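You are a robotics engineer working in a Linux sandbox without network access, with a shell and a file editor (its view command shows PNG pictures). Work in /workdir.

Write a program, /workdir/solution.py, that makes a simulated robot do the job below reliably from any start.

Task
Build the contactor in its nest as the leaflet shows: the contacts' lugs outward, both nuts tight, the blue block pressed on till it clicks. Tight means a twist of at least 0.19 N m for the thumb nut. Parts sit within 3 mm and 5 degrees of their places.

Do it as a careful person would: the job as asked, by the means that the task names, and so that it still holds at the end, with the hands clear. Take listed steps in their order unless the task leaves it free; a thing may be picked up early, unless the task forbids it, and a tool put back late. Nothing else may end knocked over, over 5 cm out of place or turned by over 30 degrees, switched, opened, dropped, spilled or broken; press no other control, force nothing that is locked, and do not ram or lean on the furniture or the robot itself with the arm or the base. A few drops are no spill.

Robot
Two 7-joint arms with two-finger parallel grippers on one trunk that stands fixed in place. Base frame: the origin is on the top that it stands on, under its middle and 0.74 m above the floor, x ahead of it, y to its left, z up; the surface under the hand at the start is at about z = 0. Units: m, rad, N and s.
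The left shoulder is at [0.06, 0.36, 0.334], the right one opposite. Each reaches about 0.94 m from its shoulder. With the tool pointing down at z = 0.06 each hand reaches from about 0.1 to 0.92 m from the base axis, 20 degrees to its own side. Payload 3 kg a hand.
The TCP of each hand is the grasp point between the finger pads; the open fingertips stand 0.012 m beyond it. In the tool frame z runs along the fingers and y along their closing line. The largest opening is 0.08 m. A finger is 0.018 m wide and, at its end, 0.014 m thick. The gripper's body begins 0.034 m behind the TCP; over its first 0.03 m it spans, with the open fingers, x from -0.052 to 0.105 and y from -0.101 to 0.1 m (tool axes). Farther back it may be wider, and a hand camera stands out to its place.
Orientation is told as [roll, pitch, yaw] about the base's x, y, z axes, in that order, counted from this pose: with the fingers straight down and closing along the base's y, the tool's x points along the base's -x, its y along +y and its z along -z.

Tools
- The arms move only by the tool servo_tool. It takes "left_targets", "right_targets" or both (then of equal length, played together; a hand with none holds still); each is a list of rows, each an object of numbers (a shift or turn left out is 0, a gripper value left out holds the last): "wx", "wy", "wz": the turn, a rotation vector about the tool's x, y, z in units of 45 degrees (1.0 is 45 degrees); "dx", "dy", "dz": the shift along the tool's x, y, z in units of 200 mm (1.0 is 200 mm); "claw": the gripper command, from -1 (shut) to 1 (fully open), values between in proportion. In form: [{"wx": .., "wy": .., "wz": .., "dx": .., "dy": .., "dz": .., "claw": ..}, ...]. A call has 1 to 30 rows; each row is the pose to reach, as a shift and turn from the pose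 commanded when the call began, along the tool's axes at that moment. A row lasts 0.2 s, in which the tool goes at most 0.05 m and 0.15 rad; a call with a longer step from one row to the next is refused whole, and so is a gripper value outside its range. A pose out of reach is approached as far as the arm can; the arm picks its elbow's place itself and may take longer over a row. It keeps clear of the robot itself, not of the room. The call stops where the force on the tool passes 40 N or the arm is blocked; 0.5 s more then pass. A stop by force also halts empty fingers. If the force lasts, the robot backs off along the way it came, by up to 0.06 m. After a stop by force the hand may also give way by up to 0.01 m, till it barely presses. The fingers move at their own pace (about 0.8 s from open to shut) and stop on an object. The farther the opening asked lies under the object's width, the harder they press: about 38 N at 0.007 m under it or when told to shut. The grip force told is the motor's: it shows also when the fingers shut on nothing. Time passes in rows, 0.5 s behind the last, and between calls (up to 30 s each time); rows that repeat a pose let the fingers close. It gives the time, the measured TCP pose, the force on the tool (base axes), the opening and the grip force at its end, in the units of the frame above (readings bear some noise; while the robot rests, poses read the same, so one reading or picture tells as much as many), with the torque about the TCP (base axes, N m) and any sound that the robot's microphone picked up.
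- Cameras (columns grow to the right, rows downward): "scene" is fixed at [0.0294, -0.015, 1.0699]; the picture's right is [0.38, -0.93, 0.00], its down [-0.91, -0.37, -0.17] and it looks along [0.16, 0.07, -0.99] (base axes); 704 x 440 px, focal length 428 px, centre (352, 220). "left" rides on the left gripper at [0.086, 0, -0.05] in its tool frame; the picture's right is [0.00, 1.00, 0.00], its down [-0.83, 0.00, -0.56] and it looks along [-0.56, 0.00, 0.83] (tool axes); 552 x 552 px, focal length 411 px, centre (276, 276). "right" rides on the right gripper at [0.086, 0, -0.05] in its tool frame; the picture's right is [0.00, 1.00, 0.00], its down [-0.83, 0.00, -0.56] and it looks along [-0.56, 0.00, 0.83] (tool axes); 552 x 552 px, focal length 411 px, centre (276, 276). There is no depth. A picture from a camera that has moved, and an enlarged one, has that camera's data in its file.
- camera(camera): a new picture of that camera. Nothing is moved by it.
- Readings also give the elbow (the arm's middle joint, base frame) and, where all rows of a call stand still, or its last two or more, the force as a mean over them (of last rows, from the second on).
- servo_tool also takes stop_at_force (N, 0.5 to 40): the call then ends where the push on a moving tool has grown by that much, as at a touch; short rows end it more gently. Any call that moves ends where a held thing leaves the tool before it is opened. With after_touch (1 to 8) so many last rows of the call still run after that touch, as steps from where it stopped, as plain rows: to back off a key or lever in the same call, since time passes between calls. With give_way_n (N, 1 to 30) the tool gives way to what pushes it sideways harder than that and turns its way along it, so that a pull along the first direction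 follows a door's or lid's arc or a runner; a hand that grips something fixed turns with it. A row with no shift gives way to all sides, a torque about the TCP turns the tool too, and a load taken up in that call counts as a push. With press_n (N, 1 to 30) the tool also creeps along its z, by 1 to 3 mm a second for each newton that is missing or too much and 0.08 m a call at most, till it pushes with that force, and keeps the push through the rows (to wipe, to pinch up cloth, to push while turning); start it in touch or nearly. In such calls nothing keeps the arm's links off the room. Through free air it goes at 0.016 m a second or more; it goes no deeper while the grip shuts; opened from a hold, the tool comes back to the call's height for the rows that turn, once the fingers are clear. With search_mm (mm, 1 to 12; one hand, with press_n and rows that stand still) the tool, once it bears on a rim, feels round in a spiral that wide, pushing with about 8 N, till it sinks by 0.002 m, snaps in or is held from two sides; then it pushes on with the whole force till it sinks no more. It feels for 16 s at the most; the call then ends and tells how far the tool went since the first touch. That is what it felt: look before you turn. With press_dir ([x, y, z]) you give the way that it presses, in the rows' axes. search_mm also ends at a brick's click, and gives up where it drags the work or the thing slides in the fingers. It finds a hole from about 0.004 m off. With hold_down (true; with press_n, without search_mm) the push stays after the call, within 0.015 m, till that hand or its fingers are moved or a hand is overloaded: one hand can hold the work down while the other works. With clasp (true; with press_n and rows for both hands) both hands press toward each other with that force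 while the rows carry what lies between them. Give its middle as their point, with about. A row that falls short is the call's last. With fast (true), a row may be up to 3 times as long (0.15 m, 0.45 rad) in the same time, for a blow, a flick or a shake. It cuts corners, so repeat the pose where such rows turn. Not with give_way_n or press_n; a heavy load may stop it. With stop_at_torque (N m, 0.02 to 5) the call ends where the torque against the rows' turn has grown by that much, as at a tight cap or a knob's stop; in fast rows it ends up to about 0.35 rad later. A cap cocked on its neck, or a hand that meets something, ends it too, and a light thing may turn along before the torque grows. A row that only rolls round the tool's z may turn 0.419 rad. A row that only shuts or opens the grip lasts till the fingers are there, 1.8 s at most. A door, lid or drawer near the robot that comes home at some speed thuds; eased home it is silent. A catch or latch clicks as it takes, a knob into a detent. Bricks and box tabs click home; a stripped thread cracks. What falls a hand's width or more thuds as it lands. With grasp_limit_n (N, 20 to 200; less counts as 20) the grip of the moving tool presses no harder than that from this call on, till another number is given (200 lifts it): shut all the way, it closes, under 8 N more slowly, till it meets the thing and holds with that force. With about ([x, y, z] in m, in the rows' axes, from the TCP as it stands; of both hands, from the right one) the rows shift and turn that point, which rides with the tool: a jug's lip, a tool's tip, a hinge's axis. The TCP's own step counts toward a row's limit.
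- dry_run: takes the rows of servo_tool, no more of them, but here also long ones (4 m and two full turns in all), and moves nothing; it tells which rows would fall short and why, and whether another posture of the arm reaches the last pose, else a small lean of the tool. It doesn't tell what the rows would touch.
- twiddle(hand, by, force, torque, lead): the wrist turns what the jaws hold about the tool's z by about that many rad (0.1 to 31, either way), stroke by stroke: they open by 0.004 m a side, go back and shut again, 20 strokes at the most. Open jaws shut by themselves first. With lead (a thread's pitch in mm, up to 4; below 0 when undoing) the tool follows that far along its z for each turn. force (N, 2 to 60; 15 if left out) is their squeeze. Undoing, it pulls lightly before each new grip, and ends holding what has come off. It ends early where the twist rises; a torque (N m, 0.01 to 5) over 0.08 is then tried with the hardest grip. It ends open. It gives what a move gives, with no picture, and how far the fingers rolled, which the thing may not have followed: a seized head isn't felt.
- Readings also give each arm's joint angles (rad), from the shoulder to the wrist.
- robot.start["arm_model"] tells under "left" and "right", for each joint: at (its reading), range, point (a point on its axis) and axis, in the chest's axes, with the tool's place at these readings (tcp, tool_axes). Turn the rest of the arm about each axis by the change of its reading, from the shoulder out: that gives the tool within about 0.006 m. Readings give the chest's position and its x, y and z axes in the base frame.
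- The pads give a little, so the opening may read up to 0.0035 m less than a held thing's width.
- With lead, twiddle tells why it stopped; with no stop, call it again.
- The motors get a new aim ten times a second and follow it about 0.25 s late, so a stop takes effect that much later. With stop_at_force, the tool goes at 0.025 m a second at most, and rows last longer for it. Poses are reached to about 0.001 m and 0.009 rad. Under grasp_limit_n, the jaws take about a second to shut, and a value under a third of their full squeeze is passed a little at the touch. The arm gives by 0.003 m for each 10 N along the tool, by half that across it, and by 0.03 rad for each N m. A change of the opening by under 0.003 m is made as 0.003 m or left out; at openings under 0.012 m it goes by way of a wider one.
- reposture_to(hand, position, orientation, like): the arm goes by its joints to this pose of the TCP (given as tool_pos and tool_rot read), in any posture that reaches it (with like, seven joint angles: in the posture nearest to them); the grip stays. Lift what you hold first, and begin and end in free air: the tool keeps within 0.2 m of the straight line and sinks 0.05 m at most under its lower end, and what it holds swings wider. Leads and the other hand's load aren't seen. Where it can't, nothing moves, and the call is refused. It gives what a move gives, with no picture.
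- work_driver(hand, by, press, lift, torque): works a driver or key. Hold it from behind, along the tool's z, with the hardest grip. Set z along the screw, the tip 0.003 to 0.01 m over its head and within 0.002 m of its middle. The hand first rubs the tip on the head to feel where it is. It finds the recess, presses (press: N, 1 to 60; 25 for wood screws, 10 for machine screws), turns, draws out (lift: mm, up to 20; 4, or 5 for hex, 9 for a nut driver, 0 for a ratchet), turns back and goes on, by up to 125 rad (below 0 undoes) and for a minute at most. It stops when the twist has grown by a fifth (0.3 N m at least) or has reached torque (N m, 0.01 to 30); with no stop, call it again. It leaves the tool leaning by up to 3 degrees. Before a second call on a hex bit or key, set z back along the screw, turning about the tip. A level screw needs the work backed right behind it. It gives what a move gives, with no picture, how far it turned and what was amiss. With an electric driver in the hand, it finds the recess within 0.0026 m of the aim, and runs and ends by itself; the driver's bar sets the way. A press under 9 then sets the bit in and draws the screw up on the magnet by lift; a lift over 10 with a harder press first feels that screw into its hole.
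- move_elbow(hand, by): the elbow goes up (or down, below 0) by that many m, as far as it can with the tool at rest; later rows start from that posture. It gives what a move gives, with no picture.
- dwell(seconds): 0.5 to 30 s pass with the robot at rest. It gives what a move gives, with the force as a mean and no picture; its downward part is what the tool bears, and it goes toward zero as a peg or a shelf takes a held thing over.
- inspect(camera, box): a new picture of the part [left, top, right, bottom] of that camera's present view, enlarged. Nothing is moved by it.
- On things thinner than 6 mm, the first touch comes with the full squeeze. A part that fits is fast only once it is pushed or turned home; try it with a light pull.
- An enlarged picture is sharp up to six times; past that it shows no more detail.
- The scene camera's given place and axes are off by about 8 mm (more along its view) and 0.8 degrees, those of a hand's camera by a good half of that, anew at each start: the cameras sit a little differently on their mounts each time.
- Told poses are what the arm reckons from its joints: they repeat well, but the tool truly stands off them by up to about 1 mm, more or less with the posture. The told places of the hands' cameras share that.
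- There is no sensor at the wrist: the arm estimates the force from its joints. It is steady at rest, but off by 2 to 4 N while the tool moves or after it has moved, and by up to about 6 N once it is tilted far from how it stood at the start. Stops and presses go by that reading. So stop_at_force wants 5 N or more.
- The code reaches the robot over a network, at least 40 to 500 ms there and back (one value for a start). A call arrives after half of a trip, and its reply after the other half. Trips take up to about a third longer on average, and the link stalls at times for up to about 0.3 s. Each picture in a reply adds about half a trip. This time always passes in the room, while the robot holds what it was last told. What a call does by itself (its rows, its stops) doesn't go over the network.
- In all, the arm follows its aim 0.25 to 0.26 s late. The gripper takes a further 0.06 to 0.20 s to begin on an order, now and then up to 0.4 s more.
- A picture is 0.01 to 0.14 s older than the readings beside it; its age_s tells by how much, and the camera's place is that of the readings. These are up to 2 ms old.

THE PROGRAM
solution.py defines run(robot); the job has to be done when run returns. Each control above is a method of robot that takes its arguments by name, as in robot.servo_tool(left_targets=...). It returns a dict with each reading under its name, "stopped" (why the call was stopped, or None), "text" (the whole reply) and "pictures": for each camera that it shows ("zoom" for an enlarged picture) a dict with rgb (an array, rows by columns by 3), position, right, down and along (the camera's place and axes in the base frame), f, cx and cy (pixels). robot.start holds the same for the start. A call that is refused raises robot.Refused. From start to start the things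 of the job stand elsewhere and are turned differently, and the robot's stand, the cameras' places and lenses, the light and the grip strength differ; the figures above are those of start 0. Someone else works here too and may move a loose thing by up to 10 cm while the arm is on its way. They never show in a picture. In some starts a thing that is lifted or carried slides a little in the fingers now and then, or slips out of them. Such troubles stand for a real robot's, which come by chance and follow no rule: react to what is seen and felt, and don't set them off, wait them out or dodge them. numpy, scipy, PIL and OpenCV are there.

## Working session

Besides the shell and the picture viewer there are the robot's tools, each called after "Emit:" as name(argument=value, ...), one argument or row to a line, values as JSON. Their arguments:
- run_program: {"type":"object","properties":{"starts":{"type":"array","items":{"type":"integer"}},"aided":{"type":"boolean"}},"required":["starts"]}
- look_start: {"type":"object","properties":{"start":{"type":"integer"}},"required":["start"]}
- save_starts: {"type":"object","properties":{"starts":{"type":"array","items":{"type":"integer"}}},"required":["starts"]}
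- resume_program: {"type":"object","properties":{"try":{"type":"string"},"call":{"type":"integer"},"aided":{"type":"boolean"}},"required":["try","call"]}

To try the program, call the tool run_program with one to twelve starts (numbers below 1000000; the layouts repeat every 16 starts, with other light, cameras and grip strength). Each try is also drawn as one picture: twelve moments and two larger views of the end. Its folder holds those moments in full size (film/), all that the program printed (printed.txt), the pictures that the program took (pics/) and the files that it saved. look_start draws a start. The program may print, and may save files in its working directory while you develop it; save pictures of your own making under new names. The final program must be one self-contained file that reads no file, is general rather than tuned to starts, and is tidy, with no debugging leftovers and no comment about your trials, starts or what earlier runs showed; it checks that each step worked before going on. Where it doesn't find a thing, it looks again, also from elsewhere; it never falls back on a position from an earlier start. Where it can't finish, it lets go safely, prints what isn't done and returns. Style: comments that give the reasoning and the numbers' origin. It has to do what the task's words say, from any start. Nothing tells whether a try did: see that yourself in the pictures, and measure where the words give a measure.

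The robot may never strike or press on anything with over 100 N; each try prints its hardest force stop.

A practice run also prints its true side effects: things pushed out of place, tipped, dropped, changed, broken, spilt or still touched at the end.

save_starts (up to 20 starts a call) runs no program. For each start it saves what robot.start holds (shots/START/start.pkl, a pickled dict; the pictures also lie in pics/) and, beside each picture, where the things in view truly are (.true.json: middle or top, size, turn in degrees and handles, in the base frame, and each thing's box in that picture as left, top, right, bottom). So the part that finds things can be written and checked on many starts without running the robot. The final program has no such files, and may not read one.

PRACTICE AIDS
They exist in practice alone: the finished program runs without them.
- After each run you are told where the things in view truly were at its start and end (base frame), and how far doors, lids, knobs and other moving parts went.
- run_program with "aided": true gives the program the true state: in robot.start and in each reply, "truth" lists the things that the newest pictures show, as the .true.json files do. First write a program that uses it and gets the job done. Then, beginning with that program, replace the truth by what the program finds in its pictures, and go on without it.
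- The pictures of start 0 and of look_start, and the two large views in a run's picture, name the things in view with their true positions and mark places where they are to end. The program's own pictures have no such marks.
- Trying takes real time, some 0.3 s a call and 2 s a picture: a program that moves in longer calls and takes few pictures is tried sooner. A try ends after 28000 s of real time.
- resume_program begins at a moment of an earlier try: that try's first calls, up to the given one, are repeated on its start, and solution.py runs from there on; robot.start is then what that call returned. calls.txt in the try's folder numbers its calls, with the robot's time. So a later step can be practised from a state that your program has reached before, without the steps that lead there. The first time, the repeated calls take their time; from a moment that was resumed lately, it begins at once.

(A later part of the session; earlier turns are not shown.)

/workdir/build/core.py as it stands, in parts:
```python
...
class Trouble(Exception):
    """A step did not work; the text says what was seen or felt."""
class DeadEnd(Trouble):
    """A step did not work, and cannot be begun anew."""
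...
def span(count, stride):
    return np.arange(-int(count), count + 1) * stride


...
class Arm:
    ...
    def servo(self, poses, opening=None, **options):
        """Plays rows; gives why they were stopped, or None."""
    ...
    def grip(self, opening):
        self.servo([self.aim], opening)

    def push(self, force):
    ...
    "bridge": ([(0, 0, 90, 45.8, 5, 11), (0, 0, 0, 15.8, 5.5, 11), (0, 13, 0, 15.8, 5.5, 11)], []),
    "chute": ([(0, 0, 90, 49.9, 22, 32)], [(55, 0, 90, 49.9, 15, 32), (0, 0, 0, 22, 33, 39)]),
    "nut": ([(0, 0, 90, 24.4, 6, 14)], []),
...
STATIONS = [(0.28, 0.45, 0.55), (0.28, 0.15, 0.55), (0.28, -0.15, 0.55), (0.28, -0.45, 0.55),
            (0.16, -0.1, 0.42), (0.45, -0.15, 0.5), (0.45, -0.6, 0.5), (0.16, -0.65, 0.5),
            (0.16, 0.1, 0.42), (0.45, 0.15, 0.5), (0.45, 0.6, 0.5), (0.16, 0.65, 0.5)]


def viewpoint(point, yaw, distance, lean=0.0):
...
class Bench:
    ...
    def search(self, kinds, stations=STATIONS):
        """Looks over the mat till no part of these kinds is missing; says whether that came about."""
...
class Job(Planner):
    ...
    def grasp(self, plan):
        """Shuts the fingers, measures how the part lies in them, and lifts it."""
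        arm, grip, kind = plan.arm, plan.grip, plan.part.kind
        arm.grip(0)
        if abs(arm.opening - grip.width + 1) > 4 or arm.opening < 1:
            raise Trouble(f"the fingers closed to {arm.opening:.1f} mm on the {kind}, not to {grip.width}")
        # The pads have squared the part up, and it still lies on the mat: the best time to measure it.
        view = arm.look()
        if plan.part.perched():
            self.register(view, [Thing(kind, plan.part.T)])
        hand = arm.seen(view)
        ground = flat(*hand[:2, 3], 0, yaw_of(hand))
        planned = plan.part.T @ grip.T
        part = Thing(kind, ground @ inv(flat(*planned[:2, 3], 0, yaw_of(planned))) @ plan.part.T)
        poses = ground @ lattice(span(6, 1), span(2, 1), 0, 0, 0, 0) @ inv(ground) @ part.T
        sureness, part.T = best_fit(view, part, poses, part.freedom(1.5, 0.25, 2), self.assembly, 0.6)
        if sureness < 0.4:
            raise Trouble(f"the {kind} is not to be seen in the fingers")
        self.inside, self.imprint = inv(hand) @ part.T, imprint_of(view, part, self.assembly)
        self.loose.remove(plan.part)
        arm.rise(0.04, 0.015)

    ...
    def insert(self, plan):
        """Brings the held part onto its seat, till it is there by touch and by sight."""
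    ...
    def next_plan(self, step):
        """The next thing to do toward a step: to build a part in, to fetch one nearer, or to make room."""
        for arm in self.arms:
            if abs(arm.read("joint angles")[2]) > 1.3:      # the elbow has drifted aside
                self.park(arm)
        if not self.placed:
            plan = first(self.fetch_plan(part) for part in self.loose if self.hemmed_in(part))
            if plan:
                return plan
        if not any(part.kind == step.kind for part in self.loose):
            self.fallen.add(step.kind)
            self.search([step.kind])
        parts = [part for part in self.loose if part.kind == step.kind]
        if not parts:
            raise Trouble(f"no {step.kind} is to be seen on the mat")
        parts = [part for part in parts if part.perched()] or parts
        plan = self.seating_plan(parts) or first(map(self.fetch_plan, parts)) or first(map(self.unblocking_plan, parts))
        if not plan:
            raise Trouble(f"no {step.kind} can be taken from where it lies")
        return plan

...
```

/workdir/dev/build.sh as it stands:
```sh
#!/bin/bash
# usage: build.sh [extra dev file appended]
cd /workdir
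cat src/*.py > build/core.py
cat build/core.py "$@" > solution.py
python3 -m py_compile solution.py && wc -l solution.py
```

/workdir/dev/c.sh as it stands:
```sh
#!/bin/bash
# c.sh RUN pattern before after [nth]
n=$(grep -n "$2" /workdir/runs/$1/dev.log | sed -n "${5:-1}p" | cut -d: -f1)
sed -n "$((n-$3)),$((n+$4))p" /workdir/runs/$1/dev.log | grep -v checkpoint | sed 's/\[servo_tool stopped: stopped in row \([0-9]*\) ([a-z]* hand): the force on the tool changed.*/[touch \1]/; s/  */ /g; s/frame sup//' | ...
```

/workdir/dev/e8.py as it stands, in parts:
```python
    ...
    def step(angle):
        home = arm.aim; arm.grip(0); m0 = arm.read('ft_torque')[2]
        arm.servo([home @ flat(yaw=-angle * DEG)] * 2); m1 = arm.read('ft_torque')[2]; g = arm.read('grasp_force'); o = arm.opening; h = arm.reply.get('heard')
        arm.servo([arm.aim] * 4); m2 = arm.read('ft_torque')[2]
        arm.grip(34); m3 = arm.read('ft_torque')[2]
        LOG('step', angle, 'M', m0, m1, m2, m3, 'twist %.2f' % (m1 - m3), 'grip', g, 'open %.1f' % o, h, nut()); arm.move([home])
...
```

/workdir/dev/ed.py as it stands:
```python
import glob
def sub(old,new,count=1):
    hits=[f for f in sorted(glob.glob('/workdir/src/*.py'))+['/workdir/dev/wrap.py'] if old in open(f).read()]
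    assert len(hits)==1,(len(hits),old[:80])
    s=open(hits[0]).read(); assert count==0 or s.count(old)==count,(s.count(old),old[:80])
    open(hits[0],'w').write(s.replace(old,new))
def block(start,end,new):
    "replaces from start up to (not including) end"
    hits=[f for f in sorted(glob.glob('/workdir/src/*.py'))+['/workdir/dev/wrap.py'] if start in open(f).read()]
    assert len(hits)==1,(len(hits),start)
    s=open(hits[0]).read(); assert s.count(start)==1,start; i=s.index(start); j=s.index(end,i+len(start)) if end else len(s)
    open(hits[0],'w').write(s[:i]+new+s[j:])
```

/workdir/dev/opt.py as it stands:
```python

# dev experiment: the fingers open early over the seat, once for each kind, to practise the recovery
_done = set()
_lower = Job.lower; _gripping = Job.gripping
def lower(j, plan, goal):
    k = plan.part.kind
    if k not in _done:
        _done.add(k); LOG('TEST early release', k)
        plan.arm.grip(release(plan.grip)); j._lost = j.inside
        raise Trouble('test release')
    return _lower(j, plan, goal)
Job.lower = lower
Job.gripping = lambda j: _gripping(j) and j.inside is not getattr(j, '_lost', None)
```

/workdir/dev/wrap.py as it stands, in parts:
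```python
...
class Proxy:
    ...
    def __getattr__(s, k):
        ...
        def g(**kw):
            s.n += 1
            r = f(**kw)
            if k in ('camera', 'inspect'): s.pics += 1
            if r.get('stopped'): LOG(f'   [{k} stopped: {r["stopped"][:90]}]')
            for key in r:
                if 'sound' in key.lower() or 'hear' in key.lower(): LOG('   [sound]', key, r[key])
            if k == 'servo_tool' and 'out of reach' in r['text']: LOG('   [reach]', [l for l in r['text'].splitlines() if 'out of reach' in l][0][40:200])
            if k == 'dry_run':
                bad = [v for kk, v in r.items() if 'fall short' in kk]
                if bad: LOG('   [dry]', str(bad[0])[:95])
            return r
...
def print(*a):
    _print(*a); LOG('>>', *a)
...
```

```bash
cd /workdir && dev/c.sh 028_start15 "chute has turned" 8 22; grep -n "40 N\|passed\|blocked" runs/028_start15/dev.log | cut -c1-200; grep -h calibrated runs/028*/dev.log; grep -c "not sighted" runs/028*/dev.log;  grep -c " short " runs/028*/dev.log
```

```text
 96 took 0.3 -0.6 -0.2 0.3 0.0 0.9 z 0.4 sup 0.93 open 20.6 pic 33
 101 held 0.4 -0.5 -0.3 0.3 0.2 0.8 sup 0.82 open 20.6 pic 34
 103 [touch 5]
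 108 PICK chute right (448,209,0) 110d w 22 hand (448,209,45) -160d -> MAT (260,-80,0) 90d drop None rest 0 0
 113 not sighted chute pic 37
 116 [servo_tool stopped: stopped in row 1 (right hand): the force on the tool passed its limit at 40 N (the reading]
 117 took -0.0 -0.5 -0.2 -0.0 0.2 0.0 z 0.8 sup 0.89 open 24.6 pic 38
 121 >> Setback: the chute has turned in the fingers
 121 RECOVER at (259,-80,70) 180d gripping True
 126 held -0.0 -0.5 -0.2 -0.0 0.2 0.0 sup 0.06 open 24.6 pic 40
 131 gone chute (420,140,0) 120d pic 41
 131 new chute (450,210,0) 110d rest 0 pic 41
 138 PICK chute left (450,210,0) 110d w 22 hand (450,210,45) -160d -> MAT (280,-120,0) 60d drop None rest 0 0
 141 not sighted chute pic 42
 151 took -0.3 0.3 1.0 -0.1 -0.0 -0.1 z 0.7 sup 0.91 open 21.2 pic 45
 156 held -0.3 0.3 1.1 -0.1 -0.0 -0.1 sup 0.96 open 21.2 pic 46
 158 [touch 5]
 167 PICK coil right (356,233,0) 74d w 42 hand (354,227,34) -106d -> (0,0,12) -0d drop 0.0 rest 0 0
 175 took 0.7 -0.6 -0.0 0.1 0.1 -0.2 z 0.5 sup 0.73 open 41.8 pic 49
 179 held 0.8 -0.6 -0.0 0.2 0.2 -0.1 sup 0.78 open 41.8 pic 50
 179 off -0.3 1.3 48.0 -0.4 -0.2 0.4  0.69 F [-1.1, 0.3, -1.9]
 181 held 0.9 -0.6 0.0 0.2 0.2 -0.1 sup 0.83 open 41.8 pic 51
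 181 off -0.4 -0.0 42.0 0.3 -0.3 -0.2  0.74 F [0.2, 1.5, -1.2]
 183 held 0.9 -0.6 0.0 0.2 0.2 -0.2 sup 0.89 open 41.8 pic 52
 183 off 0.5 -0.5 36.3 -0.2 0.3 -0.3  0.76 F [-0.5, 0.2, -3.5]
 183 TEST early release coil
 184 >> Setback: test release
 184 RECOVER at (301,96,81) -90d gripping False

20: 116    [servo_tool stopped: stopped in row 1 (right hand): the force on the tool passed its limit at 40 N (the reading]
  44    calibrated 4 0.81 0.76 0.80 0.79
  63    calibrated 4 0.67 0.72 0.71 0.68
  45    calibrated 4 0.79 0.78 0.75 0.78
  62    calibrated 4 0.74 0.78 0.77 0.77
  45    calibrated 4 0.77 0.76 0.74 0.76
  62    calibrated 4 0.79 0.80 0.83 0.78
  43    calibrated 4 0.77 0.72 0.77 0.76
  62    calibrated 4 0.67 0.70 0.71 0.71
runs/028_start13/dev.log:4
runs/028_start15/dev.log:4
runs/028_start2/dev.log:1
runs/028_start9/dev.log:1
runs/028_start13/dev.log:7
runs/028_start15/dev.log:7
runs/028_start2/dev.log:16
runs/028_start9/dev.log:7
```

```bash
cd /workdir && for s in 2 13; do grep -A7 "TEST early" runs/028_start$s/dev.log | grep "TEST\|SITS\|PICK" | cut -c1-150; echo; done
```

```text
  96 TEST early release coil
 100    SITS coil -0.0 -0.7 0.1 -0.3 -0.0 -1.3 sup 0.81 0.76 0.58 0.40 0.36 pic 36
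 101 PICK spring left (393,81,-0) -0d w 31.6 hand (393,81,16) 20d -> (0,0,40) -60d drop 0.0 rest 0 0
 122 TEST early release spring
 126    SITS spring 0.0 0.8 -0.0 -0.4 0.5 0.0 sup 0.64 0.61 0.59 0.53 0.47 pic 44
 133 PICK carrier right (108,213,0) 100d w 17.8 hand (108,210,30) -80d tilt 15 -> MAT (320,260,0) 120d drop None rest 0 0
 169 TEST early release carrier
 173    SITS carrier 0.4 -0.3 0.5 -0.4 0.0 0.2 sup 0.68 0.62 0.62 0.53 0.49 pic 55
 174 PICK rail right (250,202,0) 166d w 65 hand (250,202,27) -104d -> (0,30,66) 180d drop 0.0 rest 0 0
 190 TEST early release rail
 194    SITS rail -0.1 -0.1 -0.2 0.1 -0.1 0.4 sup 0.83 0.73 0.28 0.31 0.33 pic 61
 264 TEST early release contact
 268    SITS contact -0.6 -0.6 0.5 -0.3 -0.3 -1.2 sup 0.95 0.87 0.69 0.60 0.46 pic 78
 269 PICK contact left (184,-207,-0) -129d w 2.9 hand (171,-197,24) 51d -> (-30,30,76) 180d drop 0.001 rest 0 0
 439 TEST early release bridge
 443    SITS bridge 0.6 0.1 0.6 -0.2 -0.8 -0.4 sup 0.85 0.53 0.34 0.43 0.36 pic 126
 537 TEST early release chute
 541    SITS chute -0.3 0.1 0.5 0.2 0.0 -0.1 sup 0.92 0.90 0.51 0.33 0.28 pic 154
 542 PICK nut left (265,-163,0) -0d w 24.4 hand (265,-163,18) 40d -> (-58,0,108) -80d drop 0.0 rest 0 0
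 557 TEST early release nut
 561    SITS nut 1.2 1.1 -0.3 -0.3 0.4 0.0 sup 0.33 0.94 0.99 0.69 0.40 pic 160
 564    SITS nut -0.5 -1.4 0.5 -0.0 0.1 0.0 sup 0.66 0.97 0.96 0.73 0.48 pic 161
 567    SITS nut -1.7 -0.1 0.4 0.1 -0.1 -0.0 sup 0.59 0.84 0.87 0.76 0.59 pic 162
 570    SITS nut 0.7 -1.3 0.5 0.3 -0.3 0.0 sup 0.65 0.97 0.96 0.71 0.56 pic 163
 661 TEST early release block
 665    SITS block -0.3 -0.6 0.4 1.1 -0.0 -1.7 sup 0.76 0.71 0.26 0.31 0.24 pic 193
 668    SITS block -0.2 -0.2 0.6 -0.3 0.0 -1.4 sup 0.78 0.71 0.64 0.52 0.46 pic 194
 671    SITS block -0.2 -0.2 0.4 0.4 -0.1 -2.3 sup 0.76 0.65 0.60 0.49 0.45 pic 195
 674    SITS block 0.1 0.1 0.3 0.1 0.3 -1.8 sup 0.79 0.67 0.53 0.45 0.39 pic 196

 113 TEST early release coil
 117    SITS coil 0.3 0.4 0.1 0.3 0.0 -0.1 sup 0.79 0.73 0.63 0.49 0.43 pic 38
 118 PICK spring right (355,-197,-0) -0d w 31.6 hand (355,-197,16) -100d -> (0,0,40) -120d drop 0.0 rest 0 0
 135 TEST early release spring
 139    SITS spring 0.2 0.6 0.3 1.0 0.0 0.0 sup 0.65 0.65 0.59 0.57 0.46 pic 45
 143 PICK carrier right (97,187,-0) 87d w 17.8 hand (97,185,30) -93d tilt 15 -> MAT (160,160,0) 90d drop None rest 0 0
 198 TEST early release carrier
 202    SITS carrier -0.3 -0.0 0.4 -0.3 0.1 0.1 sup 0.82 0.77 0.63 0.52 0.44 pic 60
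 208 PICK rail left (436,297,0) 144d w 65 hand (436,297,27) 54d -> (-0,30,66) -0d drop 0.0 rest 0 0
 225 TEST early release rail
 229    SITS rail -0.2 -0.1 -0.2 -0.1 0.0 0.0 sup 0.77 0.69 0.35 0.32 0.30 pic 67
 231 PICK rail left (202,-12,-0) 93d w 65 hand (200,-12,29) -177d tilt 15 -> MAT (460,260,0) 90d drop None rest 0 0
 293 TEST early release contact
 297    SITS contact -0.4 0.3 0.9 0.4 -0.2 -0.1 sup 0.84 0.68 0.65 0.44 0.42 pic 85
 298 PICK contact left (124,40,-0) 19d w 2.9 hand (130,24,24) 19d -> (-30,-30,76) -0d drop 0.001 rest 0 0
 521 TEST early release bridge
 525    SITS bridge -0.2 0.4 -0.1 0.3 0.1 -0.4 sup 0.86 0.49 0.35 0.48 0.43 pic 144
 530 PICK bridge right (451,-437,-0) 23d w 45.8 hand (451,-437,17) -157d -> (30,-0,83) 0d drop 0.001 rest 0 0
 607 TEST early release chute
 611    SITS chute 0.3 0.4 0.5 0.2 0.1 -0.2 sup 0.87 0.86 0.45 0.37 0.31 pic 171
 612 PICK nut left (219,-182,0) 0d w 24.4 hand (219,-182,18) 20d -> (-58,-0,108) -80d drop 0.0 rest 0 0
 627 TEST early release nut
 631    SITS nut 0.2 0.3 -0.2 -0.1 0.1 -0.0 sup 0.24 0.91 0.88 0.58 0.30 pic 177
 634    SITS nut -0.8 -1.0 0.4 -0.4 -0.1 0.0 sup 0.60 0.86 0.84 0.74 0.45 pic 178
 637    SITS nut -1.8 0.4 0.5 -0.0 0.1 0.0 sup 0.68 0.87 0.84 0.60 0.49 pic 179
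 640    SITS nut 0.4 -1.4 0.5 -0.1 -0.1 -0.0 sup 0.87 0.90 0.88 0.56 0.45 pic 180
 803 TEST early release block
 807    SITS block -0.2 -0.6 0.4 -0.2 -0.0 -1.7 sup 0.74 0.79 0.28 0.26 0.19 pic 227
 810    SITS block -0.3 -0.1 0.5 -0.2 0.2 -1.4 sup 0.77 0.75 0.66 0.56 0.51 pic 228
 813    SITS block -0.3 -0.1 0.5 -0.2 -0.1 -2.1 sup 0.77 0.71 0.65 0.54 0.54 pic 229
 816    SITS block -0.0 0.3 0.4 0.3 0.5 -1.7 sup 0.85 0.69 0.61 0.52 0.42 pic 230
```

```bash
cd /workdir && sed -n 20p runs/028_start15/dev.log; cat dev/ov.py | head -30; grep -n "^1[01][0-9] " runs/028_start15/calls.txt | tail -12; python3 dev/ov.py 028_start15 36,37,38,41 1 2
```

```text
 116    [servo_tool stopped: stopped in row 1 (right hand): the force on the tool passed its limit at 40 N (the reading]
# overlay: ov.py RUN pic[,pic..] [zoom] [cols] [crop x0,y0,x1,y1]
exec(open('/workdir/dev/h.py').read())
run=glob.glob('/workdir/runs/'+sys.argv[1]+'*')[0]; REC=pickle.load(open(run+'/rec.pkl','rb'))
k=float(sys.argv[3]) if len(sys.argv)>3 else 1; ims=[]
for n in eval('['+sys.argv[2]+']'):
    f=sorted(glob.glob(f'{run}/pics/*.png'),key=lambda f:int(os.path.basename(f).split('_')[0]))[n-(0 if glob.glob(f'{run}/pics/000_scene.png') else 2)]; v=View(loadpic(f)); rs=[r for r in REC if r['pic']==n]
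    im=cv2.resize(gam(v.rgb,0.7),None,fx=k,fy=k,interpolation=cv2.INTER_CUBIC)
    if rs and 'zoom' not in f:
        r=rs[-1]; v.T=r['T']; v.fingers=[Thing('fingers',r['fingers'],None,finger_shape(round(r['opening'])))]
        th=[Thing(*t) for t in r['things']]
        (os.environ.get('ONLY') or draw(v,th[r['n']:],th,im,k,(255,255,0))); draw(v,th[:r['n']],th,im,k,(0,255,255))
    if len(sys.argv)>5:
        a,b,c,d=(int(x*k) for x in eval(sys.argv[5])); im=im[b:d,a:c].copy()
    cv2.putText(im,str(n),(5,15),0,0.5,(255,255,255),1); ims.append(im)
sheet(ims,'/workdir/view/a.png',int(sys.argv[4]) if len(sys.argv)>4 else min(3,len(ims)))
108:108 191.6 s dry_run
109:109 192.1 s dry_run
110:110 199.1 s servo_tool
111:111 199.5 s camera
112:112 201.2 s servo_tool
113:113 201.7 s camera
114:114 203.3 s servo_tool
115:115 204.8 s servo_tool
116:116 206.2 s servo_tool
117:117 206.6 s camera
118:118 208.7 s servo_tool
119:119 209.1 s dry_run
```

View /workdir/view/a.png

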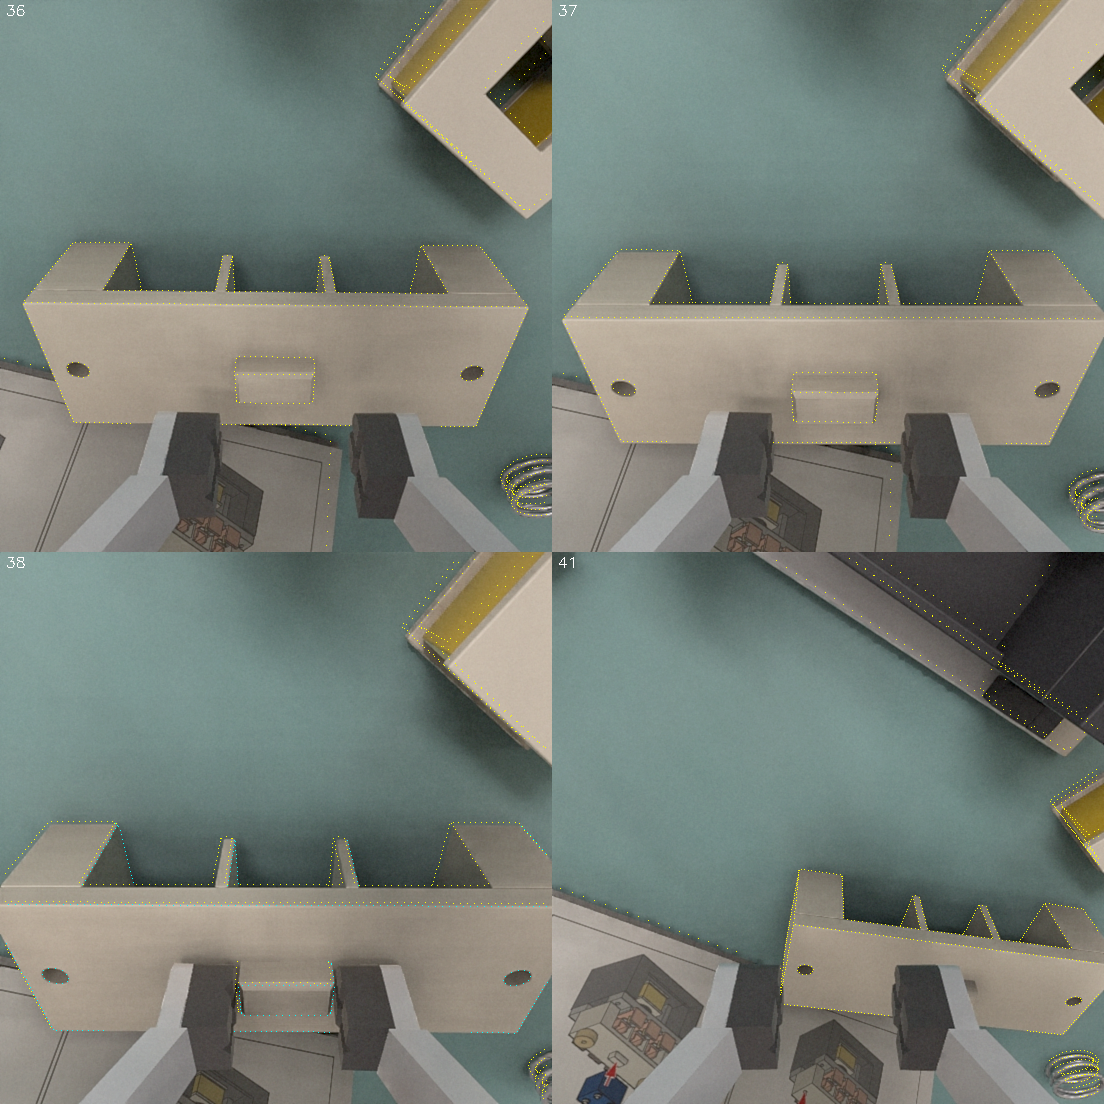

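```bash
cd /workdir && cp solution.py /tmp/sol_keep.py && cat > solution.py <<'E'
def run(robot):
    r = robot.start
    print(r['right_tool_pos'], r['right_wrist_force'], r['right_ft_torque'], r['right_opening'])
    r = robot.dwell(seconds=0.5)
    print(r['right_tool_pos'], r['right_wrist_force'], r['right_ft_torque'], r['right_opening'])
    r = robot.servo_tool(right_targets=[{'claw': -1}])
    print(r['text'][:1500])
    r = robot.servo_tool(right_targets=[{'claw': -1}])
    print(r['right_tool_pos'], r['right_wrist_force'], r['right_ft_torque'], r['right_opening'], r['stopped'])
E
```

```text
(no output)
```

Emit:
resume_program(
  try="028_start15",
  call=115,
  aided=true,
)

```text
start 15: the program ran to its end; ended at 209 s after 3 calls; force stops 0; side effects: ct chute is still touched; picture: runs/029_start15/film.png
truly, at the start (base frame, m): magnet coil middle [0.359, 0.233, 0.014], turned 73.0 degrees; return spring middle [0.506, 0.366, 0.007], turned -43.0 degrees; contact carrier middle [0.288, 0.372, 0.02], turned 83.0 degrees; contact bridge middle [0.391, 0.01, 0.006], turned -124.0 degrees; contact bridge middle [0.37, -0.076, 0.006], turned -172.0 degrees; contact bridge middle [0.114, 0.047, 0.006], turned 44.0 degrees; terminal rail middle [0.275, 0.529, 0.011], turned 146.0 degrees; fixed contact middle [0.273, -0.306, 0.01], turned 25.0 degrees; fixed contact middle [0.447, -0.077, 0.01], turned -99.0 degrees; fixed contact middle [0.201, 0.078, 0.01], turned -113.0 degrees; terminal rail middle [0.166, 0.243, 0.011], turned -74.0 degrees; fixed contact middle [0.503, -0.257, 0.01], turned -95.0 degrees; fixed contact middle [0.182, -0.148, 0.01], turned 104.0 degrees; arc chute middle [0.45, 0.208, 0.02], turned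 -70.0 degrees; thumb nut middle [0.254, -0.233, 0.007], turned 53.0 degrees; thumb nut middle [0.136, -0.009, 0.007], turned 111.0 degrees
truly, at the end (base frame, m): magnet coil middle [0.359, 0.233, 0.014], turned 73.0 degrees; return spring middle [0.506, 0.366, 0.007], turned -43.0 degrees; contact carrier middle [0.288, 0.372, 0.02], turned 83.0 degrees; contact bridge middle [0.114, 0.047, 0.006], turned 44.0 degrees; terminal rail middle [0.275, 0.529, 0.011], turned 146.0 degrees; fixed contact middle [0.199, -0.02, 0.01], turned -90.0 degrees; terminal rail middle [0.166, 0.243, 0.011], turned -74.0 degrees; fixed contact middle [0.503, -0.257, 0.01], turned -95.0 degrees; fixed contact middle [0.182, -0.148, 0.01], turned 104.0 degrees; arc chute middle [0.45, 0.208, 0.02], turned -70.0 degrees; thumb nut middle [0.136, -0.009, 0.007], turned 111.0 degrees; magnet frame middle [0.3, 0.1, 0.063], turned -90.0 degrees; leaflet middle [0.609, 0.053, 0.133], turned -90.0 degrees
[0.4503, 0.2083, 0.0444] [-1.6, 0.0, 1.8] [-0.05, -0.05, -0.04] 0.0325
[0.4503, 0.2083, 0.0444] [-1.2, 0.7, 2.1] [-0.04, -0.07, -0.03] 0.0325
time: 207.8
left_tool_pos: [0.3995, 0.38, 0.6799]
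left_tool_rot: [0.0, 0.002, -0.004]
left_wrist_force: [-0.6, -1.0, -0.2]
left_mean force: [-0.56, -1.08, -0.27]
left_ft_torque: [0.19, -0.11, 0.1]
left_opening: 0.0464
left_grasp_force: 0.0
left_joint angles: [-0.033, -0.454, -0.016, 1.6, -0.007, 1.995, -0.052]
left_elbow: [-0.0041, 0.359, 0.6541]
right_tool_pos: [0.4503, 0.2082, 0.0447]
right_tool_rot: [0.0, 0.0, 0.346]
right_wrist_force: [-1.5, 1.1, -0.1]
right_mean force: [-1.25, 1.24, 1.29]
right_ft_torque: [-0.09, -0.12, -0.03]
right_opening: 0.0212
right_grasp_force: 29.8
right_joint angles: [0.897, 0.826, 0.082, 1.604, -0.091, 0.716, 0.677]
right_elbow: [0.2339, -0.1311, 0.4881]
right joints allow a turn about the tool's z of: [1.92, -4.712]
chest position: [-0.0001, -0.0001, 0.3341]
chest axes: [[1.0, 0.0, 0.0], [0.0, 1.0, 0.0], [0.0, 0.0, 1.0]]
[0.4503, 0.2083, 0.0447] [-1.2, 0.7, 0.8] [0.02, -0.04, -0.06] 0.0212 None
```

```bash
cd /workdir && python3 - <<'E'
import sys; sys.path.insert(0,'/workdir/dev')
from ed import *
sub("        self.servo([self.aim], opening)\n","        return self.servo([self.aim], opening)\n")
sub('''        arm.grip(0)
        if abs(arm.opening - grip.width + 1) > 4 or arm.opening < 1:''','''        if arm.grip(0) or abs(arm.opening - grip.width + 1) > 4 or arm.opening < 1:''')
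sub('''            self.fallen.add(step.kind)
            self.search([step.kind])
        parts = [part for part in self.loose if part.kind == step.kind]
        if not parts:
            raise Trouble(f"no {step.kind} is to be seen on the mat")
''','''            self.fallen.add(step.kind)
            self.search([step.kind], STATIONS + CLOSER)
        parts = [part for part in self.loose if part.kind == step.kind]
        if not parts:
            raise DeadEnd(f"no further {step.kind} is to be seen")
''')
sub('''(0.45, 0.6, 0.5), (0.16, 0.65, 0.5)]
''','''(0.45, 0.6, 0.5), (0.16, 0.65, 0.5)]
CLOSER = [(x, y, 0.33) for y in span(4, 0.15) for x in (0.2, 0.42)]      # for what those have not shown
''')
sub('''r["stopped"][:90]}]''','''r["stopped"][:400 if "limit" in r["stopped"] else 90]}]''')
sub("(0, 0, 0, 22, 33, 39)","(0, 0, 0, 22, 33.5, 39)")
E
echo > dev/opt.py; dev/build.sh dev/wrap.py dev/opt.py
```

```text
2135 solution.py
```

Emit:
run_program(
  starts=[17,19,21,24,28,30,31,18,29],
)

```text
start 17: the program ran to its end; ended at 1566 s after 723 calls; force stops 1, the hardest at 40 N; side effects: none; picture: runs/030_start17/film.png
truly, at the start (base frame, m): magnet coil middle [0.228, 0.242, 0.014], turned 78.0 degrees; return spring middle [0.124, -0.029, 0.007], turned 38.0 degrees; contact carrier middle [0.309, 0.139, 0.02], turned -171.0 degrees; contact bridge middle [0.14, 0.133, 0.006], turned 23.0 degrees; contact bridge middle [0.398, -0.153, 0.006], turned 138.0 degrees; contact bridge middle [0.195, -0.06, 0.006], turned 13.0 degrees; terminal rail middle [0.271, 0.403, 0.011], turned 5.0 degrees; fixed contact middle [0.464, -0.279, 0.01], turned -138.0 degrees; fixed contact middle [0.288, -0.133, 0.01], turned 110.0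 degrees; fixed contact middle [0.084, -0.107, 0.01], turned -88.0 degrees; terminal rail middle [0.529, 0.276, 0.011], turned 15.0 degrees; fixed contact middle [0.327, -0.224, 0.01], turned -117.0 degrees; fixed contact middle [0.424, -0.094, 0.01], turned -18.0 degrees; fixed contact middle [0.208, -0.404, 0.01], turned -109.0 degrees; arc chute middle [0.417, 0.14, 0.02], turned 75.0 degrees; thumb nut middle [0.253, -0.196, 0.007], turned -112.0 degrees
truly, at the end (base frame, m): contact bridge middle [0.3, -0.029, 0.089], turned -91.0 degrees; terminal rail middle [0.33, 0.001, 0.077], turned 90.0 degrees; fixed contact middle [0.269, 0.031, 0.085], turned -90.0 degrees; fixed contact middle [0.269, 0.001, 0.085], turned -90.0 degrees; fixed contact middle [0.332, 0.031, 0.086], turned 90.0 degrees; terminal rail middle [0.27, 0.001, 0.077], turned -90.0 degrees; fixed contact middle [0.269, -0.03, 0.085], turned -90.0 degrees; fixed contact middle [0.331, -0.029, 0.086], turned 90.0 degrees; fixed contact middle [0.331, 0.0, 0.086], turned 90.0 degrees; arc chute middle [0.3, 0.001, 0.095], turned 89.0 degrees; thumb nut middle [0.3, -0.058, 0.115], turned -154.0 degrees; thumb nut middle [0.3, 0.058, 0.115], turned 121.0 degrees; auxiliary block middle [0.3, 0.001, 0.121], turned 90.0 degrees
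Setback: the fingers closed to 13.3 mm on the carrier, not to 5
Setback: the right arm stopped on its way: stopped in row 2 (right hand): the force on the tool passed its limit at 40 N (the readings are from after the stop); the commanded pose is now the measured one
Setback: the left arm stopped on its way: stopped in row 9 (left hand): the held thing left the tool; the commanded pose is now the measured one
BUILT

start 19: the program ran to its end; ended at 1318 s after 710 calls; force stops 0; side effects: none; picture: runs/030_start19/film.png
truly, at the start (base frame, m): magnet coil middle [0.516, 0.261, 0.014], turned 5.0 degrees; return spring middle [0.321, 0.117, 0.007], turned -125.0 degrees; contact carrier middle [0.121, -0.027, 0.02], turned 84.0 degrees; contact bridge middle [0.217, -0.407, 0.006], turned -79.0 degrees; contact bridge middle [0.273, -0.227, 0.006], turned 174.0 degrees; contact bridge middle [0.209, -0.256, 0.006], turned -62.0 degrees; terminal rail middle [0.288, 0.267, 0.011], turned -107.0 degrees; fixed contact middle [0.406, -0.108, 0.01], turned -145.0 degrees; fixed contact middle [0.319, -0.189, 0.01], turned 154.0 degrees; fixed contact middle [0.269, -0.351, 0.01], turned 67.0 degrees; terminal rail middle [0.418, 0.19, 0.011], turned -72.0 degrees; fixed contact middle [0.369, -0.369, 0.01], turned 33.0 degrees; fixed contact middle [0.399, -0.26, 0.01], turned -88.0 degrees; fixed contact middle [0.372, -0.196, 0.01], turned 178.0 degrees; arc chute middle [0.119, 0.132, 0.02], turned -180.0 degrees; thumb nut middle [0.426, -0.447, 0.007], turned 121.0 degrees
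truly, at the end (base frame, m): contact carrier middle [0.3, -0.05, 0.074], turned 90.0 degrees; contact bridge middle [0.299, -0.02, 0.089], turned -90.0 degrees; contact bridge middle [0.301, -0.081, 0.089], turned -89.0 degrees; contact bridge middle [0.3, -0.05, 0.089], turned -90.0 degrees; terminal rail middle [0.331, -0.05, 0.077], turned -90.0 degrees; fixed contact middle [0.27, -0.08, 0.085], turned -90.0 degrees; fixed contact middle [0.331, -0.079, 0.086], turned 91.0 degrees; fixed contact middle [0.332, -0.049, 0.086], turned 90.0 degrees; terminal rail middle [0.27, -0.05, 0.077], turned -90.0 degrees; fixed contact middle [0.332, -0.02, 0.086], turned 90.0 degrees; fixed contact middle [0.27, -0.051, 0.085], turned -90.0 degrees; fixed contact middle [0.27, -0.021, 0.085], turned -90.0 degrees; arc chute middle [0.301, -0.05, 0.095], turned 90.0 degrees; thumb nut middle [0.3, 0.008, 0.115], turned 51.0 degrees; thumb nut middle [0.3, -0.108, 0.115], turned 107.0 degrees; auxiliary block middle [0.301, -0.05, 0.121], turned 90.0 degrees
Setback: the left arm stopped on its way: stopped in row 4 (left hand): the held thing left the tool; the commanded pose is now the measured one
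BUILT

start 21: the program ran to its end; ended at 1533 s after 902 calls; force stops 0; side effects: none; picture: runs/030_start21/film.png
truly, at the start (base frame, m): return spring middle [0.106, -0.236, 0.007], turned -95.0 degrees; contact carrier middle [0.11, 0.067, 0.02], turned -51.0 degrees; contact bridge middle [0.228, -0.349, 0.006], turned -150.0 degrees; contact bridge middle [0.3, -0.472, 0.006], turned 73.0 degrees; contact bridge middle [0.403, -0.252, 0.006], turned -21.0 degrees; terminal rail middle [0.173, -0.035, 0.011], turned 153.0 degrees; fixed contact middle [0.396, -0.467, 0.01], turned -98.0 degrees; fixed contact middle [0.42, -0.531, 0.01], turned -161.0 degrees; fixed contact middle [0.353, -0.135, 0.01], turned -39.0 degrees; terminal rail middle [0.29, 0.11, 0.011], turned 82.0 degrees; fixed contact middle [0.161, -0.159, 0.01], turned -177.0 degrees; fixed contact middle [0.372, -0.59, 0.01], turned -96.0 degrees; arc chute middle [0.353, -0.072, 0.02], turned -180.0 degrees; thumb nut middle [0.23, -0.509, 0.007], turned 107.0 degrees; thumb nut middle [0.408, -0.322, 0.007], turned -86.0 degrees; auxiliary block middle [0.034, -0.531, 0.013], turned 128.0 degrees
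truly, at the end (base frame, m): magnet coil middle [0.25, -0.201, 0.026], turned 0.0 degrees; contact carrier middle [0.25, -0.2, 0.074], turned -90.0 degrees; contact bridge middle [0.25, -0.23, 0.089], turned 90.0 degrees; contact bridge middle [0.25, -0.17, 0.089], turned 90.0 degrees; contact bridge middle [0.251, -0.2, 0.089], turned -90.0 degrees; terminal rail middle [0.22, -0.2, 0.077], turned 90.0 degrees; fixed contact middle [0.219, -0.2, 0.086], turned -90.0 degrees; fixed contact middle [0.28, -0.2, 0.085], turned 90.0 degrees; fixed contact middle [0.219, -0.17, 0.086], turned -91.0 degrees; terminal rail middle [0.279, -0.2, 0.077], turned 90.0 degrees; fixed contact middle [0.281, -0.17, 0.085], turned 91.0 degrees; fixed contact middle [0.219, -0.229, 0.086], turned -91.0 degrees; fixed contact middle [0.281, -0.23, 0.085], turned 90.0 degrees; arc chute middle [0.25, -0.201, 0.095], turned -91.0 degrees; thumb nut middle [0.25, -0.258, 0.115], turned 137.0 degrees; thumb nut middle [0.25, -0.142, 0.115], turned -154.0 degrees
Setback: the right arm stopped on its way: stopped in row 6 (right hand): the held thing left the tool; the commanded pose is now the measured one
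Setback: no block can be taken from where it lies
Setback: no block can be taken from where it lies
Setback: no block can be taken from where it lies
Setback: no block can be taken from where it lies
Setback: no block can be taken from where it lies
Setback: no block can be taken from where it lies
Setback: no block can be taken from where it lies
Setback: no block can be taken from where it lies
NOT FINISHED no further block could be built in

start 24: the program ran to its end; ended at 1523 s after 807 calls; force stops 0; side effects: none; picture: runs/030_start24/film.png
truly, at the start (base frame, m): magnet coil middle [0.24, 0.226, 0.014], turned 10.0 degrees; return spring middle [0.206, -0.013, 0.007], turned -52.0 degrees; contact carrier middle [0.181, 0.353, 0.02], turned 121.0 degrees; contact bridge middle [0.147, -0.234, 0.006], turned 26.0 degrees; contact bridge middle [0.074, -0.091, 0.006], turned -77.0 degrees; contact bridge middle [0.442, 0.017, 0.006], turned 85.0 degrees; terminal rail middle [0.382, 0.329, 0.011], turned 171.0 degrees; fixed contact middle [0.438, 0.1, 0.01], turned -179.0 degrees; fixed contact middle [0.198, -0.098, 0.01], turned -150.0 degrees; fixed contact middle [0.194, 0.149, 0.01], turned 19.0 degrees; terminal rail middle [0.442, 0.454, 0.011], turned 69.0 degrees; fixed contact middle [0.418, -0.105, 0.01], turned 13.0 degrees; fixed contact middle [0.493, -0.179, 0.01], turned -48.0 degrees; fixed contact middle [0.31, -0.126, 0.01], turned 110.0 degrees; arc chute middle [0.403, 0.228, 0.02], turned 156.0 degrees; thumb nut middle [0.385, -0.358, 0.007], turned -79.0 degrees
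truly, at the end (base frame, m): terminal rail middle [0.27, 0.051, 0.077], turned 90.0 degrees; fixed contact middle [0.331, 0.021, 0.085], turned 90.0 degrees; fixed contact middle [0.27, 0.081, 0.086], turned -90.0 degrees; fixed contact middle [0.331, 0.08, 0.085], turned 89.0 degrees; terminal rail middle [0.33, 0.05, 0.077], turned 90.0 degrees; fixed contact middle [0.331, 0.051, 0.085], turned 89.0 degrees; fixed contact middle [0.27, 0.051, 0.086], turned -90.0 degrees; fixed contact middle [0.27, 0.021, 0.086], turned -90.0 degrees; arc chute middle [0.301, 0.051, 0.095], turned 90.0 degrees; thumb nut middle [0.301, 0.108, 0.115], turned -153.0 degrees; thumb nut middle [0.3, -0.008, 0.115], turned 173.0 degrees; auxiliary block middle [0.301, 0.051, 0.121], turned 90.0 degrees
Setback: the spring has turned in the fingers
Setback: no clear way with the contact
BUILT

start 28: the program ran to its end; ended at 717 s after 541 calls; force stops 0; side effects: none; picture: runs/030_start28/film.png
truly, at the start (base frame, m): magnet coil middle [0.227, 0.343, 0.014], turned -10.0 degrees; return spring middle [0.387, 0.367, 0.007], turned 37.0 degrees; contact carrier middle [0.26, 0.523, 0.02], turned -18.0 degrees; contact bridge middle [0.213, 0.064, 0.006], turned 38.0 degrees; contact bridge middle [0.374, 0.295, 0.006], turned -130.0 degrees; contact bridge middle [0.01, -0.087, 0.006], turned 167.0 degrees; terminal rail middle [0.282, 0.376, 0.011], turned -89.0 degrees; fixed contact middle [0.46, 0.02, 0.01], turned -51.0 degrees; fixed contact middle [0.177, 0.175, 0.01], turned -124.0 degrees; fixed contact middle [0.318, -0.104, 0.01], turned 69.0 degrees; terminal rail middle [0.382, 0.508, 0.011], turned 120.0 degrees; fixed contact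 middle [0.354, -0.16, 0.01], turned -83.0 degrees; fixed contact middle [0.138, -0.114, 0.01], turned -101.0 degrees; fixed contact middle [0.414, -0.077, 0.01], turned 153.0 degrees; arc chute middle [0.461, 0.278, 0.02], turned 92.0 degrees; thumb nut middle [0.116, -0.009, 0.007], turned -88.0 degrees
truly, at the end (base frame, m): magnet coil middle [0.299, 0.15, 0.026], turned -90.0 degrees; return spring middle [0.386, 0.281, 0.013], turned -35.0 degrees; contact carrier middle [0.26, 0.523, 0.02], turned -18.0 degrees; contact bridge middle [0.24, -0.019, 0.006], turned 60.0 degrees; contact bridge middle [0.373, 0.295, 0.006], turned -129.0 degrees; contact bridge middle [0.01, -0.087, 0.006], turned 167.0 degrees; terminal rail middle [0.282, 0.376, 0.011], turned -89.0 degrees; fixed contact middle [0.459, -0.16, 0.01], turned -60.0 degrees; fixed contact middle [0.119, 0.162, 0.01], turned -91.0 degrees; fixed contact middle [0.318, -0.104, 0.01], turned 69.0 degrees; terminal rail middle [0.382, 0.508, 0.011], turned 120.0 degrees; fixed contact middle [0.354, -0.16, 0.01], turned -83.0 degrees; fixed contact middle [0.138, -0.114, 0.01], turned -101.0 degrees; fixed contact middle [0.414, -0.077, 0.01], turned 153.0 degrees; arc chute middle [0.405, -0.247, 0.02], turned 91.0 degrees; thumb nut middle [0.116, -0.009, 0.007], turned -88.0 degrees
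Setback: the left arm stopped on its way: stopped in row 18 (left hand): the held thing left the tool; the commanded pose is now the measured one
Setback: the left arm stopped on its way: stopped in row 9 (left hand): the held thing left the tool; the commanded pose is now the measured one
NOT FINISHED no further spring is to be seen

start 30: the program ran to its end; ended at 1198 s after 680 calls; force stops 0; side effects: none; picture: runs/030_start30/film.png
truly, at the start (base frame, m): magnet coil middle [0.117, 0.179, 0.014], turned 12.0 degrees; contact bridge middle [0.116, 0.012, 0.006], turned -19.0 degrees; contact bridge middle [0.2, 0.211, 0.006], turned 30.0 degrees; contact bridge middle [0.385, -0.058, 0.006], turned 20.0 degrees; terminal rail middle [0.276, 0.483, 0.011], turned 34.0 degrees; fixed contact middle [0.315, -0.12, 0.01], turned -117.0 degrees; fixed contact middle [0.404, 0.138, 0.01], turned 59.0 degrees; fixed contact middle [0.271, -0.258, 0.01], turned 0.0 degrees; terminal rail middle [0.326, 0.375, 0.011], turned 4.0 degrees; fixed contact middle [0.385, -0.133, 0.01], turned 40.0 degrees; fixed contact middle [0.356, -0.281, 0.01], turned 66.0 degrees; arc chute middle [0.45, 0.263, 0.02], turned -95.0 degrees; thumb nut middle [0.37, -0.223, 0.007], turned -166.0 degrees; thumb nut middle [0.206, -0.266, 0.007], turned -85.0 degrees; auxiliary block middle [0.53, -0.204, 0.013], turned -180.0 degrees; leaflet middle [0.602, 0.117, 0.133], turned -89.0 degrees
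truly, at the end (base frame, m): contact bridge middle [0.301, 0.13, 0.089], turned 90.0 degrees; terminal rail middle [0.331, 0.1, 0.077], turned 90.0 degrees; fixed contact middle [0.27, 0.071, 0.085], turned -91.0 degrees; fixed contact middle [0.332, 0.069, 0.086], turned 90.0 degrees; fixed contact middle [0.27, 0.13, 0.085], turned -91.0 degrees; terminal rail middle [0.271, 0.1, 0.077], turned 90.0 degrees; fixed contact middle [0.27, 0.101, 0.085], turned -91.0 degrees; fixed contact middle [0.332, 0.1, 0.086], turned 90.0 degrees; fixed contact middle [0.332, 0.129, 0.086], turned 89.0 degrees; arc chute middle [0.3, 0.1, 0.095], turned -90.0 degrees; thumb nut middle [0.3, 0.158, 0.115], turned 146.0 degrees; thumb nut middle [0.3, 0.042, 0.115], turned -137.0 degrees
BUILT

start 31: the program ran to its end; ended at 1349 s after 757 calls; force stops 0; side effects: none; picture: runs/030_start31/film.png
truly, at the start (base frame, m): magnet coil middle [0.359, 0.233, 0.014], turned 73.0 degrees; return spring middle [0.506, 0.366, 0.007], turned -43.0 degrees; contact carrier middle [0.288, 0.372, 0.02], turned 83.0 degrees; contact bridge middle [0.391, 0.01, 0.006], turned -124.0 degrees; contact bridge middle [0.37, -0.076, 0.006], turned -172.0 degrees; contact bridge middle [0.114, 0.047, 0.006], turned 44.0 degrees; terminal rail middle [0.275, 0.529, 0.011], turned 146.0 degrees; fixed contact middle [0.273, -0.306, 0.01], turned 25.0 degrees; fixed contact middle [0.447, -0.077, 0.01], turned -99.0 degrees; fixed contact middle [0.201, 0.078, 0.01], turned -113.0 degrees; terminal rail middle [0.166, 0.243, 0.011], turned -74.0 degrees; fixed contact middle [0.503, -0.257, 0.01], turned -95.0 degrees; fixed contact middle [0.182, -0.148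, 0.01], turned 104.0 degrees; fixed contact middle [0.438, -0.23, 0.01], turned 73.0 degrees; arc chute middle [0.45, 0.208, 0.02], turned -70.0 degrees; thumb nut middle [0.254, -0.233, 0.007], turned 53.0 degrees
truly, at the end (base frame, m): contact carrier middle [0.3, 0.1, 0.074], turned 90.0 degrees; terminal rail middle [0.271, 0.1, 0.077], turned 90.0 degrees; fixed contact middle [0.331, 0.071, 0.085], turned 91.0 degrees; fixed contact middle [0.27, 0.129, 0.086], turned -90.0 degrees; fixed contact middle [0.27, 0.07, 0.086], turned -89.0 degrees; terminal rail middle [0.33, 0.1, 0.077], turned -90.0 degrees; fixed contact middle [0.27, 0.099, 0.086], turned -90.0 degrees; fixed contact middle [0.331, 0.131, 0.085], turned 91.0 degrees; fixed contact middle [0.331, 0.1, 0.085], turned 89.0 degrees; arc chute middle [0.3, 0.101, 0.095], turned -90.0 degrees; thumb nut middle [0.3, 0.042, 0.115], turned -13.0 degrees; thumb nut middle [0.3, 0.158, 0.115], turned 48.0 degrees; auxiliary block middle [0.301, 0.101, 0.121], turned 90.0 degrees
Setback: the left arm stopped on its way: stopped in row 10 (left hand): the held thing left the tool; the commanded pose is now the measured one
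Setback: the right arm stopped on its way: stopped in row 4 (right hand): the held thing left the tool; the commanded pose is now the measured one
Setback: the left arm stopped on its way: stopped in row 4 (left hand): the held thing left the tool; the commanded pose is now the measured one
BUILT

start 18: the program ran to its end; ended at 226 s after 172 calls; force stops 0; side effects: none; picture: runs/030_start18/film.png
truly, at the start (base frame, m): magnet coil middle [0.417, 0.327, 0.014], turned -18.0 degrees; return spring middle [0.394, 0.081, 0.007], turned -88.0 degrees; contact carrier middle [0.108, 0.214, 0.02], turned 100.0 degrees; contact bridge middle [0.447, -0.237, 0.006], turned 48.0 degrees; contact bridge middle [0.343, -0.218, 0.006], turned 97.0 degrees; contact bridge middle [0.188, -0.266, 0.006], turned 83.0 degrees; terminal rail middle [0.227, 0.334, 0.011], turned 110.0 degrees; fixed contact middle [0.178, 0.109, 0.01], turned -171.0 degrees; fixed contact middle [0.136, 0.015, 0.01], turned -167.0 degrees; fixed contact middle [0.407, -0.122, 0.01], turned -145.0 degrees; terminal rail middle [0.251, 0.204, 0.011], turned 166.0 degrees; fixed contact middle [0.255, -0.377, 0.01], turned 102.0 degrees; fixed contact middle [0.184, -0.207, 0.01], turned -129.0 degrees; fixed contact middle [0.405, -0.068, 0.01], turned 75.0 degrees; arc chute middle [0.39, 0.199, 0.02], turned 60.0 degrees; thumb nut middle [0.523, -0.242, 0.007], turned -80.0 degrees
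truly, at the end (base frame, m): magnet coil middle [0.3, 0.05, 0.026], turned 90.0 degrees; return spring middle [0.3, 0.049, 0.047], turned 22.0 degrees; contact carrier middle [0.09, 0.203, 0.01], turned 91.0 degrees; contact bridge middle [0.447, -0.237, 0.006], turned 48.0 degrees; contact bridge middle [0.343, -0.218, 0.006], turned 97.0 degrees; contact bridge middle [0.188, -0.266, 0.006], turned 83.0 degrees; terminal rail middle [0.227, 0.334, 0.011], turned 110.0 degrees; fixed contact middle [0.178, 0.109, 0.01], turned -171.0 degrees; fixed contact middle [0.136, 0.015, 0.01], turned -167.0 degrees; fixed contact middle [0.407, -0.122, 0.01], turned -145.0 degrees; terminal rail middle [0.251, 0.204, 0.011], turned 166.0 degrees; fixed contact middle [0.255, -0.377, 0.01], turned 102.0 degrees; fixed contact middle [0.184, -0.207, 0.01], turned -129.0 degrees; fixed contact middle [0.319, -0.1, 0.01], turned 60.0 degrees; arc chute middle [0.39, 0.199, 0.02], turned 60.0 degrees; thumb nut middle [0.523, -0.242, 0.007], turned -80.0 degrees
Setback: the left arm stopped on its way: stopped in row 4 (left hand): the held thing left the tool; the commanded pose is now the measured one
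Setback: the right arm stopped on its way: stopped in row 4 (right hand): the held thing left the tool; the commanded pose is now the measured one
Setback: no carrier can be taken from where it lies
Setback: no carrier can be taken from where it lies
Setback: no carrier can be taken from where it lies
Setback: no carrier can be taken from where it lies
Setback: no carrier can be taken from where it lies
Setback: no carrier can be taken from where it lies
Setback: no carrier can be taken from where it lies
NOT FINISHED no further carrier could be built in

start 29: the program ran to its end; ended at 1264 s after 683 calls; force stops 0; side effects: none; picture: runs/030_start29/film.png
truly, at the start (base frame, m): magnet coil middle [0.253, 0.105, 0.014], turned 87.0 degrees; return spring middle [0.358, -0.195, 0.007], turned -79.0 degrees; contact carrier middle [0.097, 0.189, 0.02], turned 87.0 degrees; contact bridge middle [0.289, -0.269, 0.006], turned 112.0 degrees; contact bridge middle [0.113, -0.151, 0.006], turned -147.0 degrees; contact bridge middle [0.45, -0.435, 0.006], turned 23.0 degrees; fixed contact middle [0.128, 0.038, 0.01], turned 18.0 degrees; fixed contact middle [0.42, -0.14, 0.01], turned -36.0 degrees; terminal rail middle [0.205, -0.013, 0.011], turned -87.0 degrees; fixed contact middle [0.421, 0.007, 0.01], turned -106.0 degrees; fixed contact middle [0.16, -0.246, 0.01], turned 93.0 degrees; fixed contact middle [0.235, -0.433, 0.01], turned 18.0 degrees; arc chute middle [0.352, 0.151, 0.02], turned -58.0 degrees; thumb nut middle [0.22, -0.18, 0.007], turned -162.0 degrees; thumb nut middle [0.394, -0.287, 0.007], turned -148.0 degrees; auxiliary block middle [0.526, -0.375, 0.013], turned 158.0 degrees
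truly, at the end (base frame, m): magnet coil middle [0.3, -0.05, 0.026], turned 90.0 degrees; return spring middle [0.299, -0.049, 0.047], turned -69.0 degrees; contact carrier middle [0.3, -0.049, 0.074], turned 90.0 degrees; contact bridge middle [0.3, -0.08, 0.089], turned 90.0 degrees; contact bridge middle [0.3, -0.049, 0.089], turned -90.0 degrees; contact bridge middle [0.301, -0.02, 0.089], turned 89.0 degrees; terminal rail middle [0.27, -0.05, 0.077], turned -90.0 degrees; fixed contact middle [0.27, -0.05, 0.086], turned -90.0 degrees; fixed contact middle [0.331, -0.079, 0.085], turned 90.0 degrees; fixed contact middle [0.331, -0.049, 0.085], turned 91.0 degrees; terminal rail middle [0.33, -0.049, 0.077], turned -90.0 degrees; fixed contact middle [0.269, -0.08, 0.086], turned -92.0 degrees; fixed contact middle [0.331, -0.019, 0.085], turned 90.0 degrees; fixed contact middle [0.269, -0.02, 0.086], turned -90.0 degrees; arc chute middle [0.299, -0.05, 0.095], turned -90.0 degrees; thumb nut middle [0.3, -0.108, 0.115], turned 152.0 degrees
Setback: the spot for the contact is not bare
Setback: the right arm stopped on its way: stopped in row 4 (right hand): the held thing left the tool; the commanded pose is now the measured one
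BUILT
```

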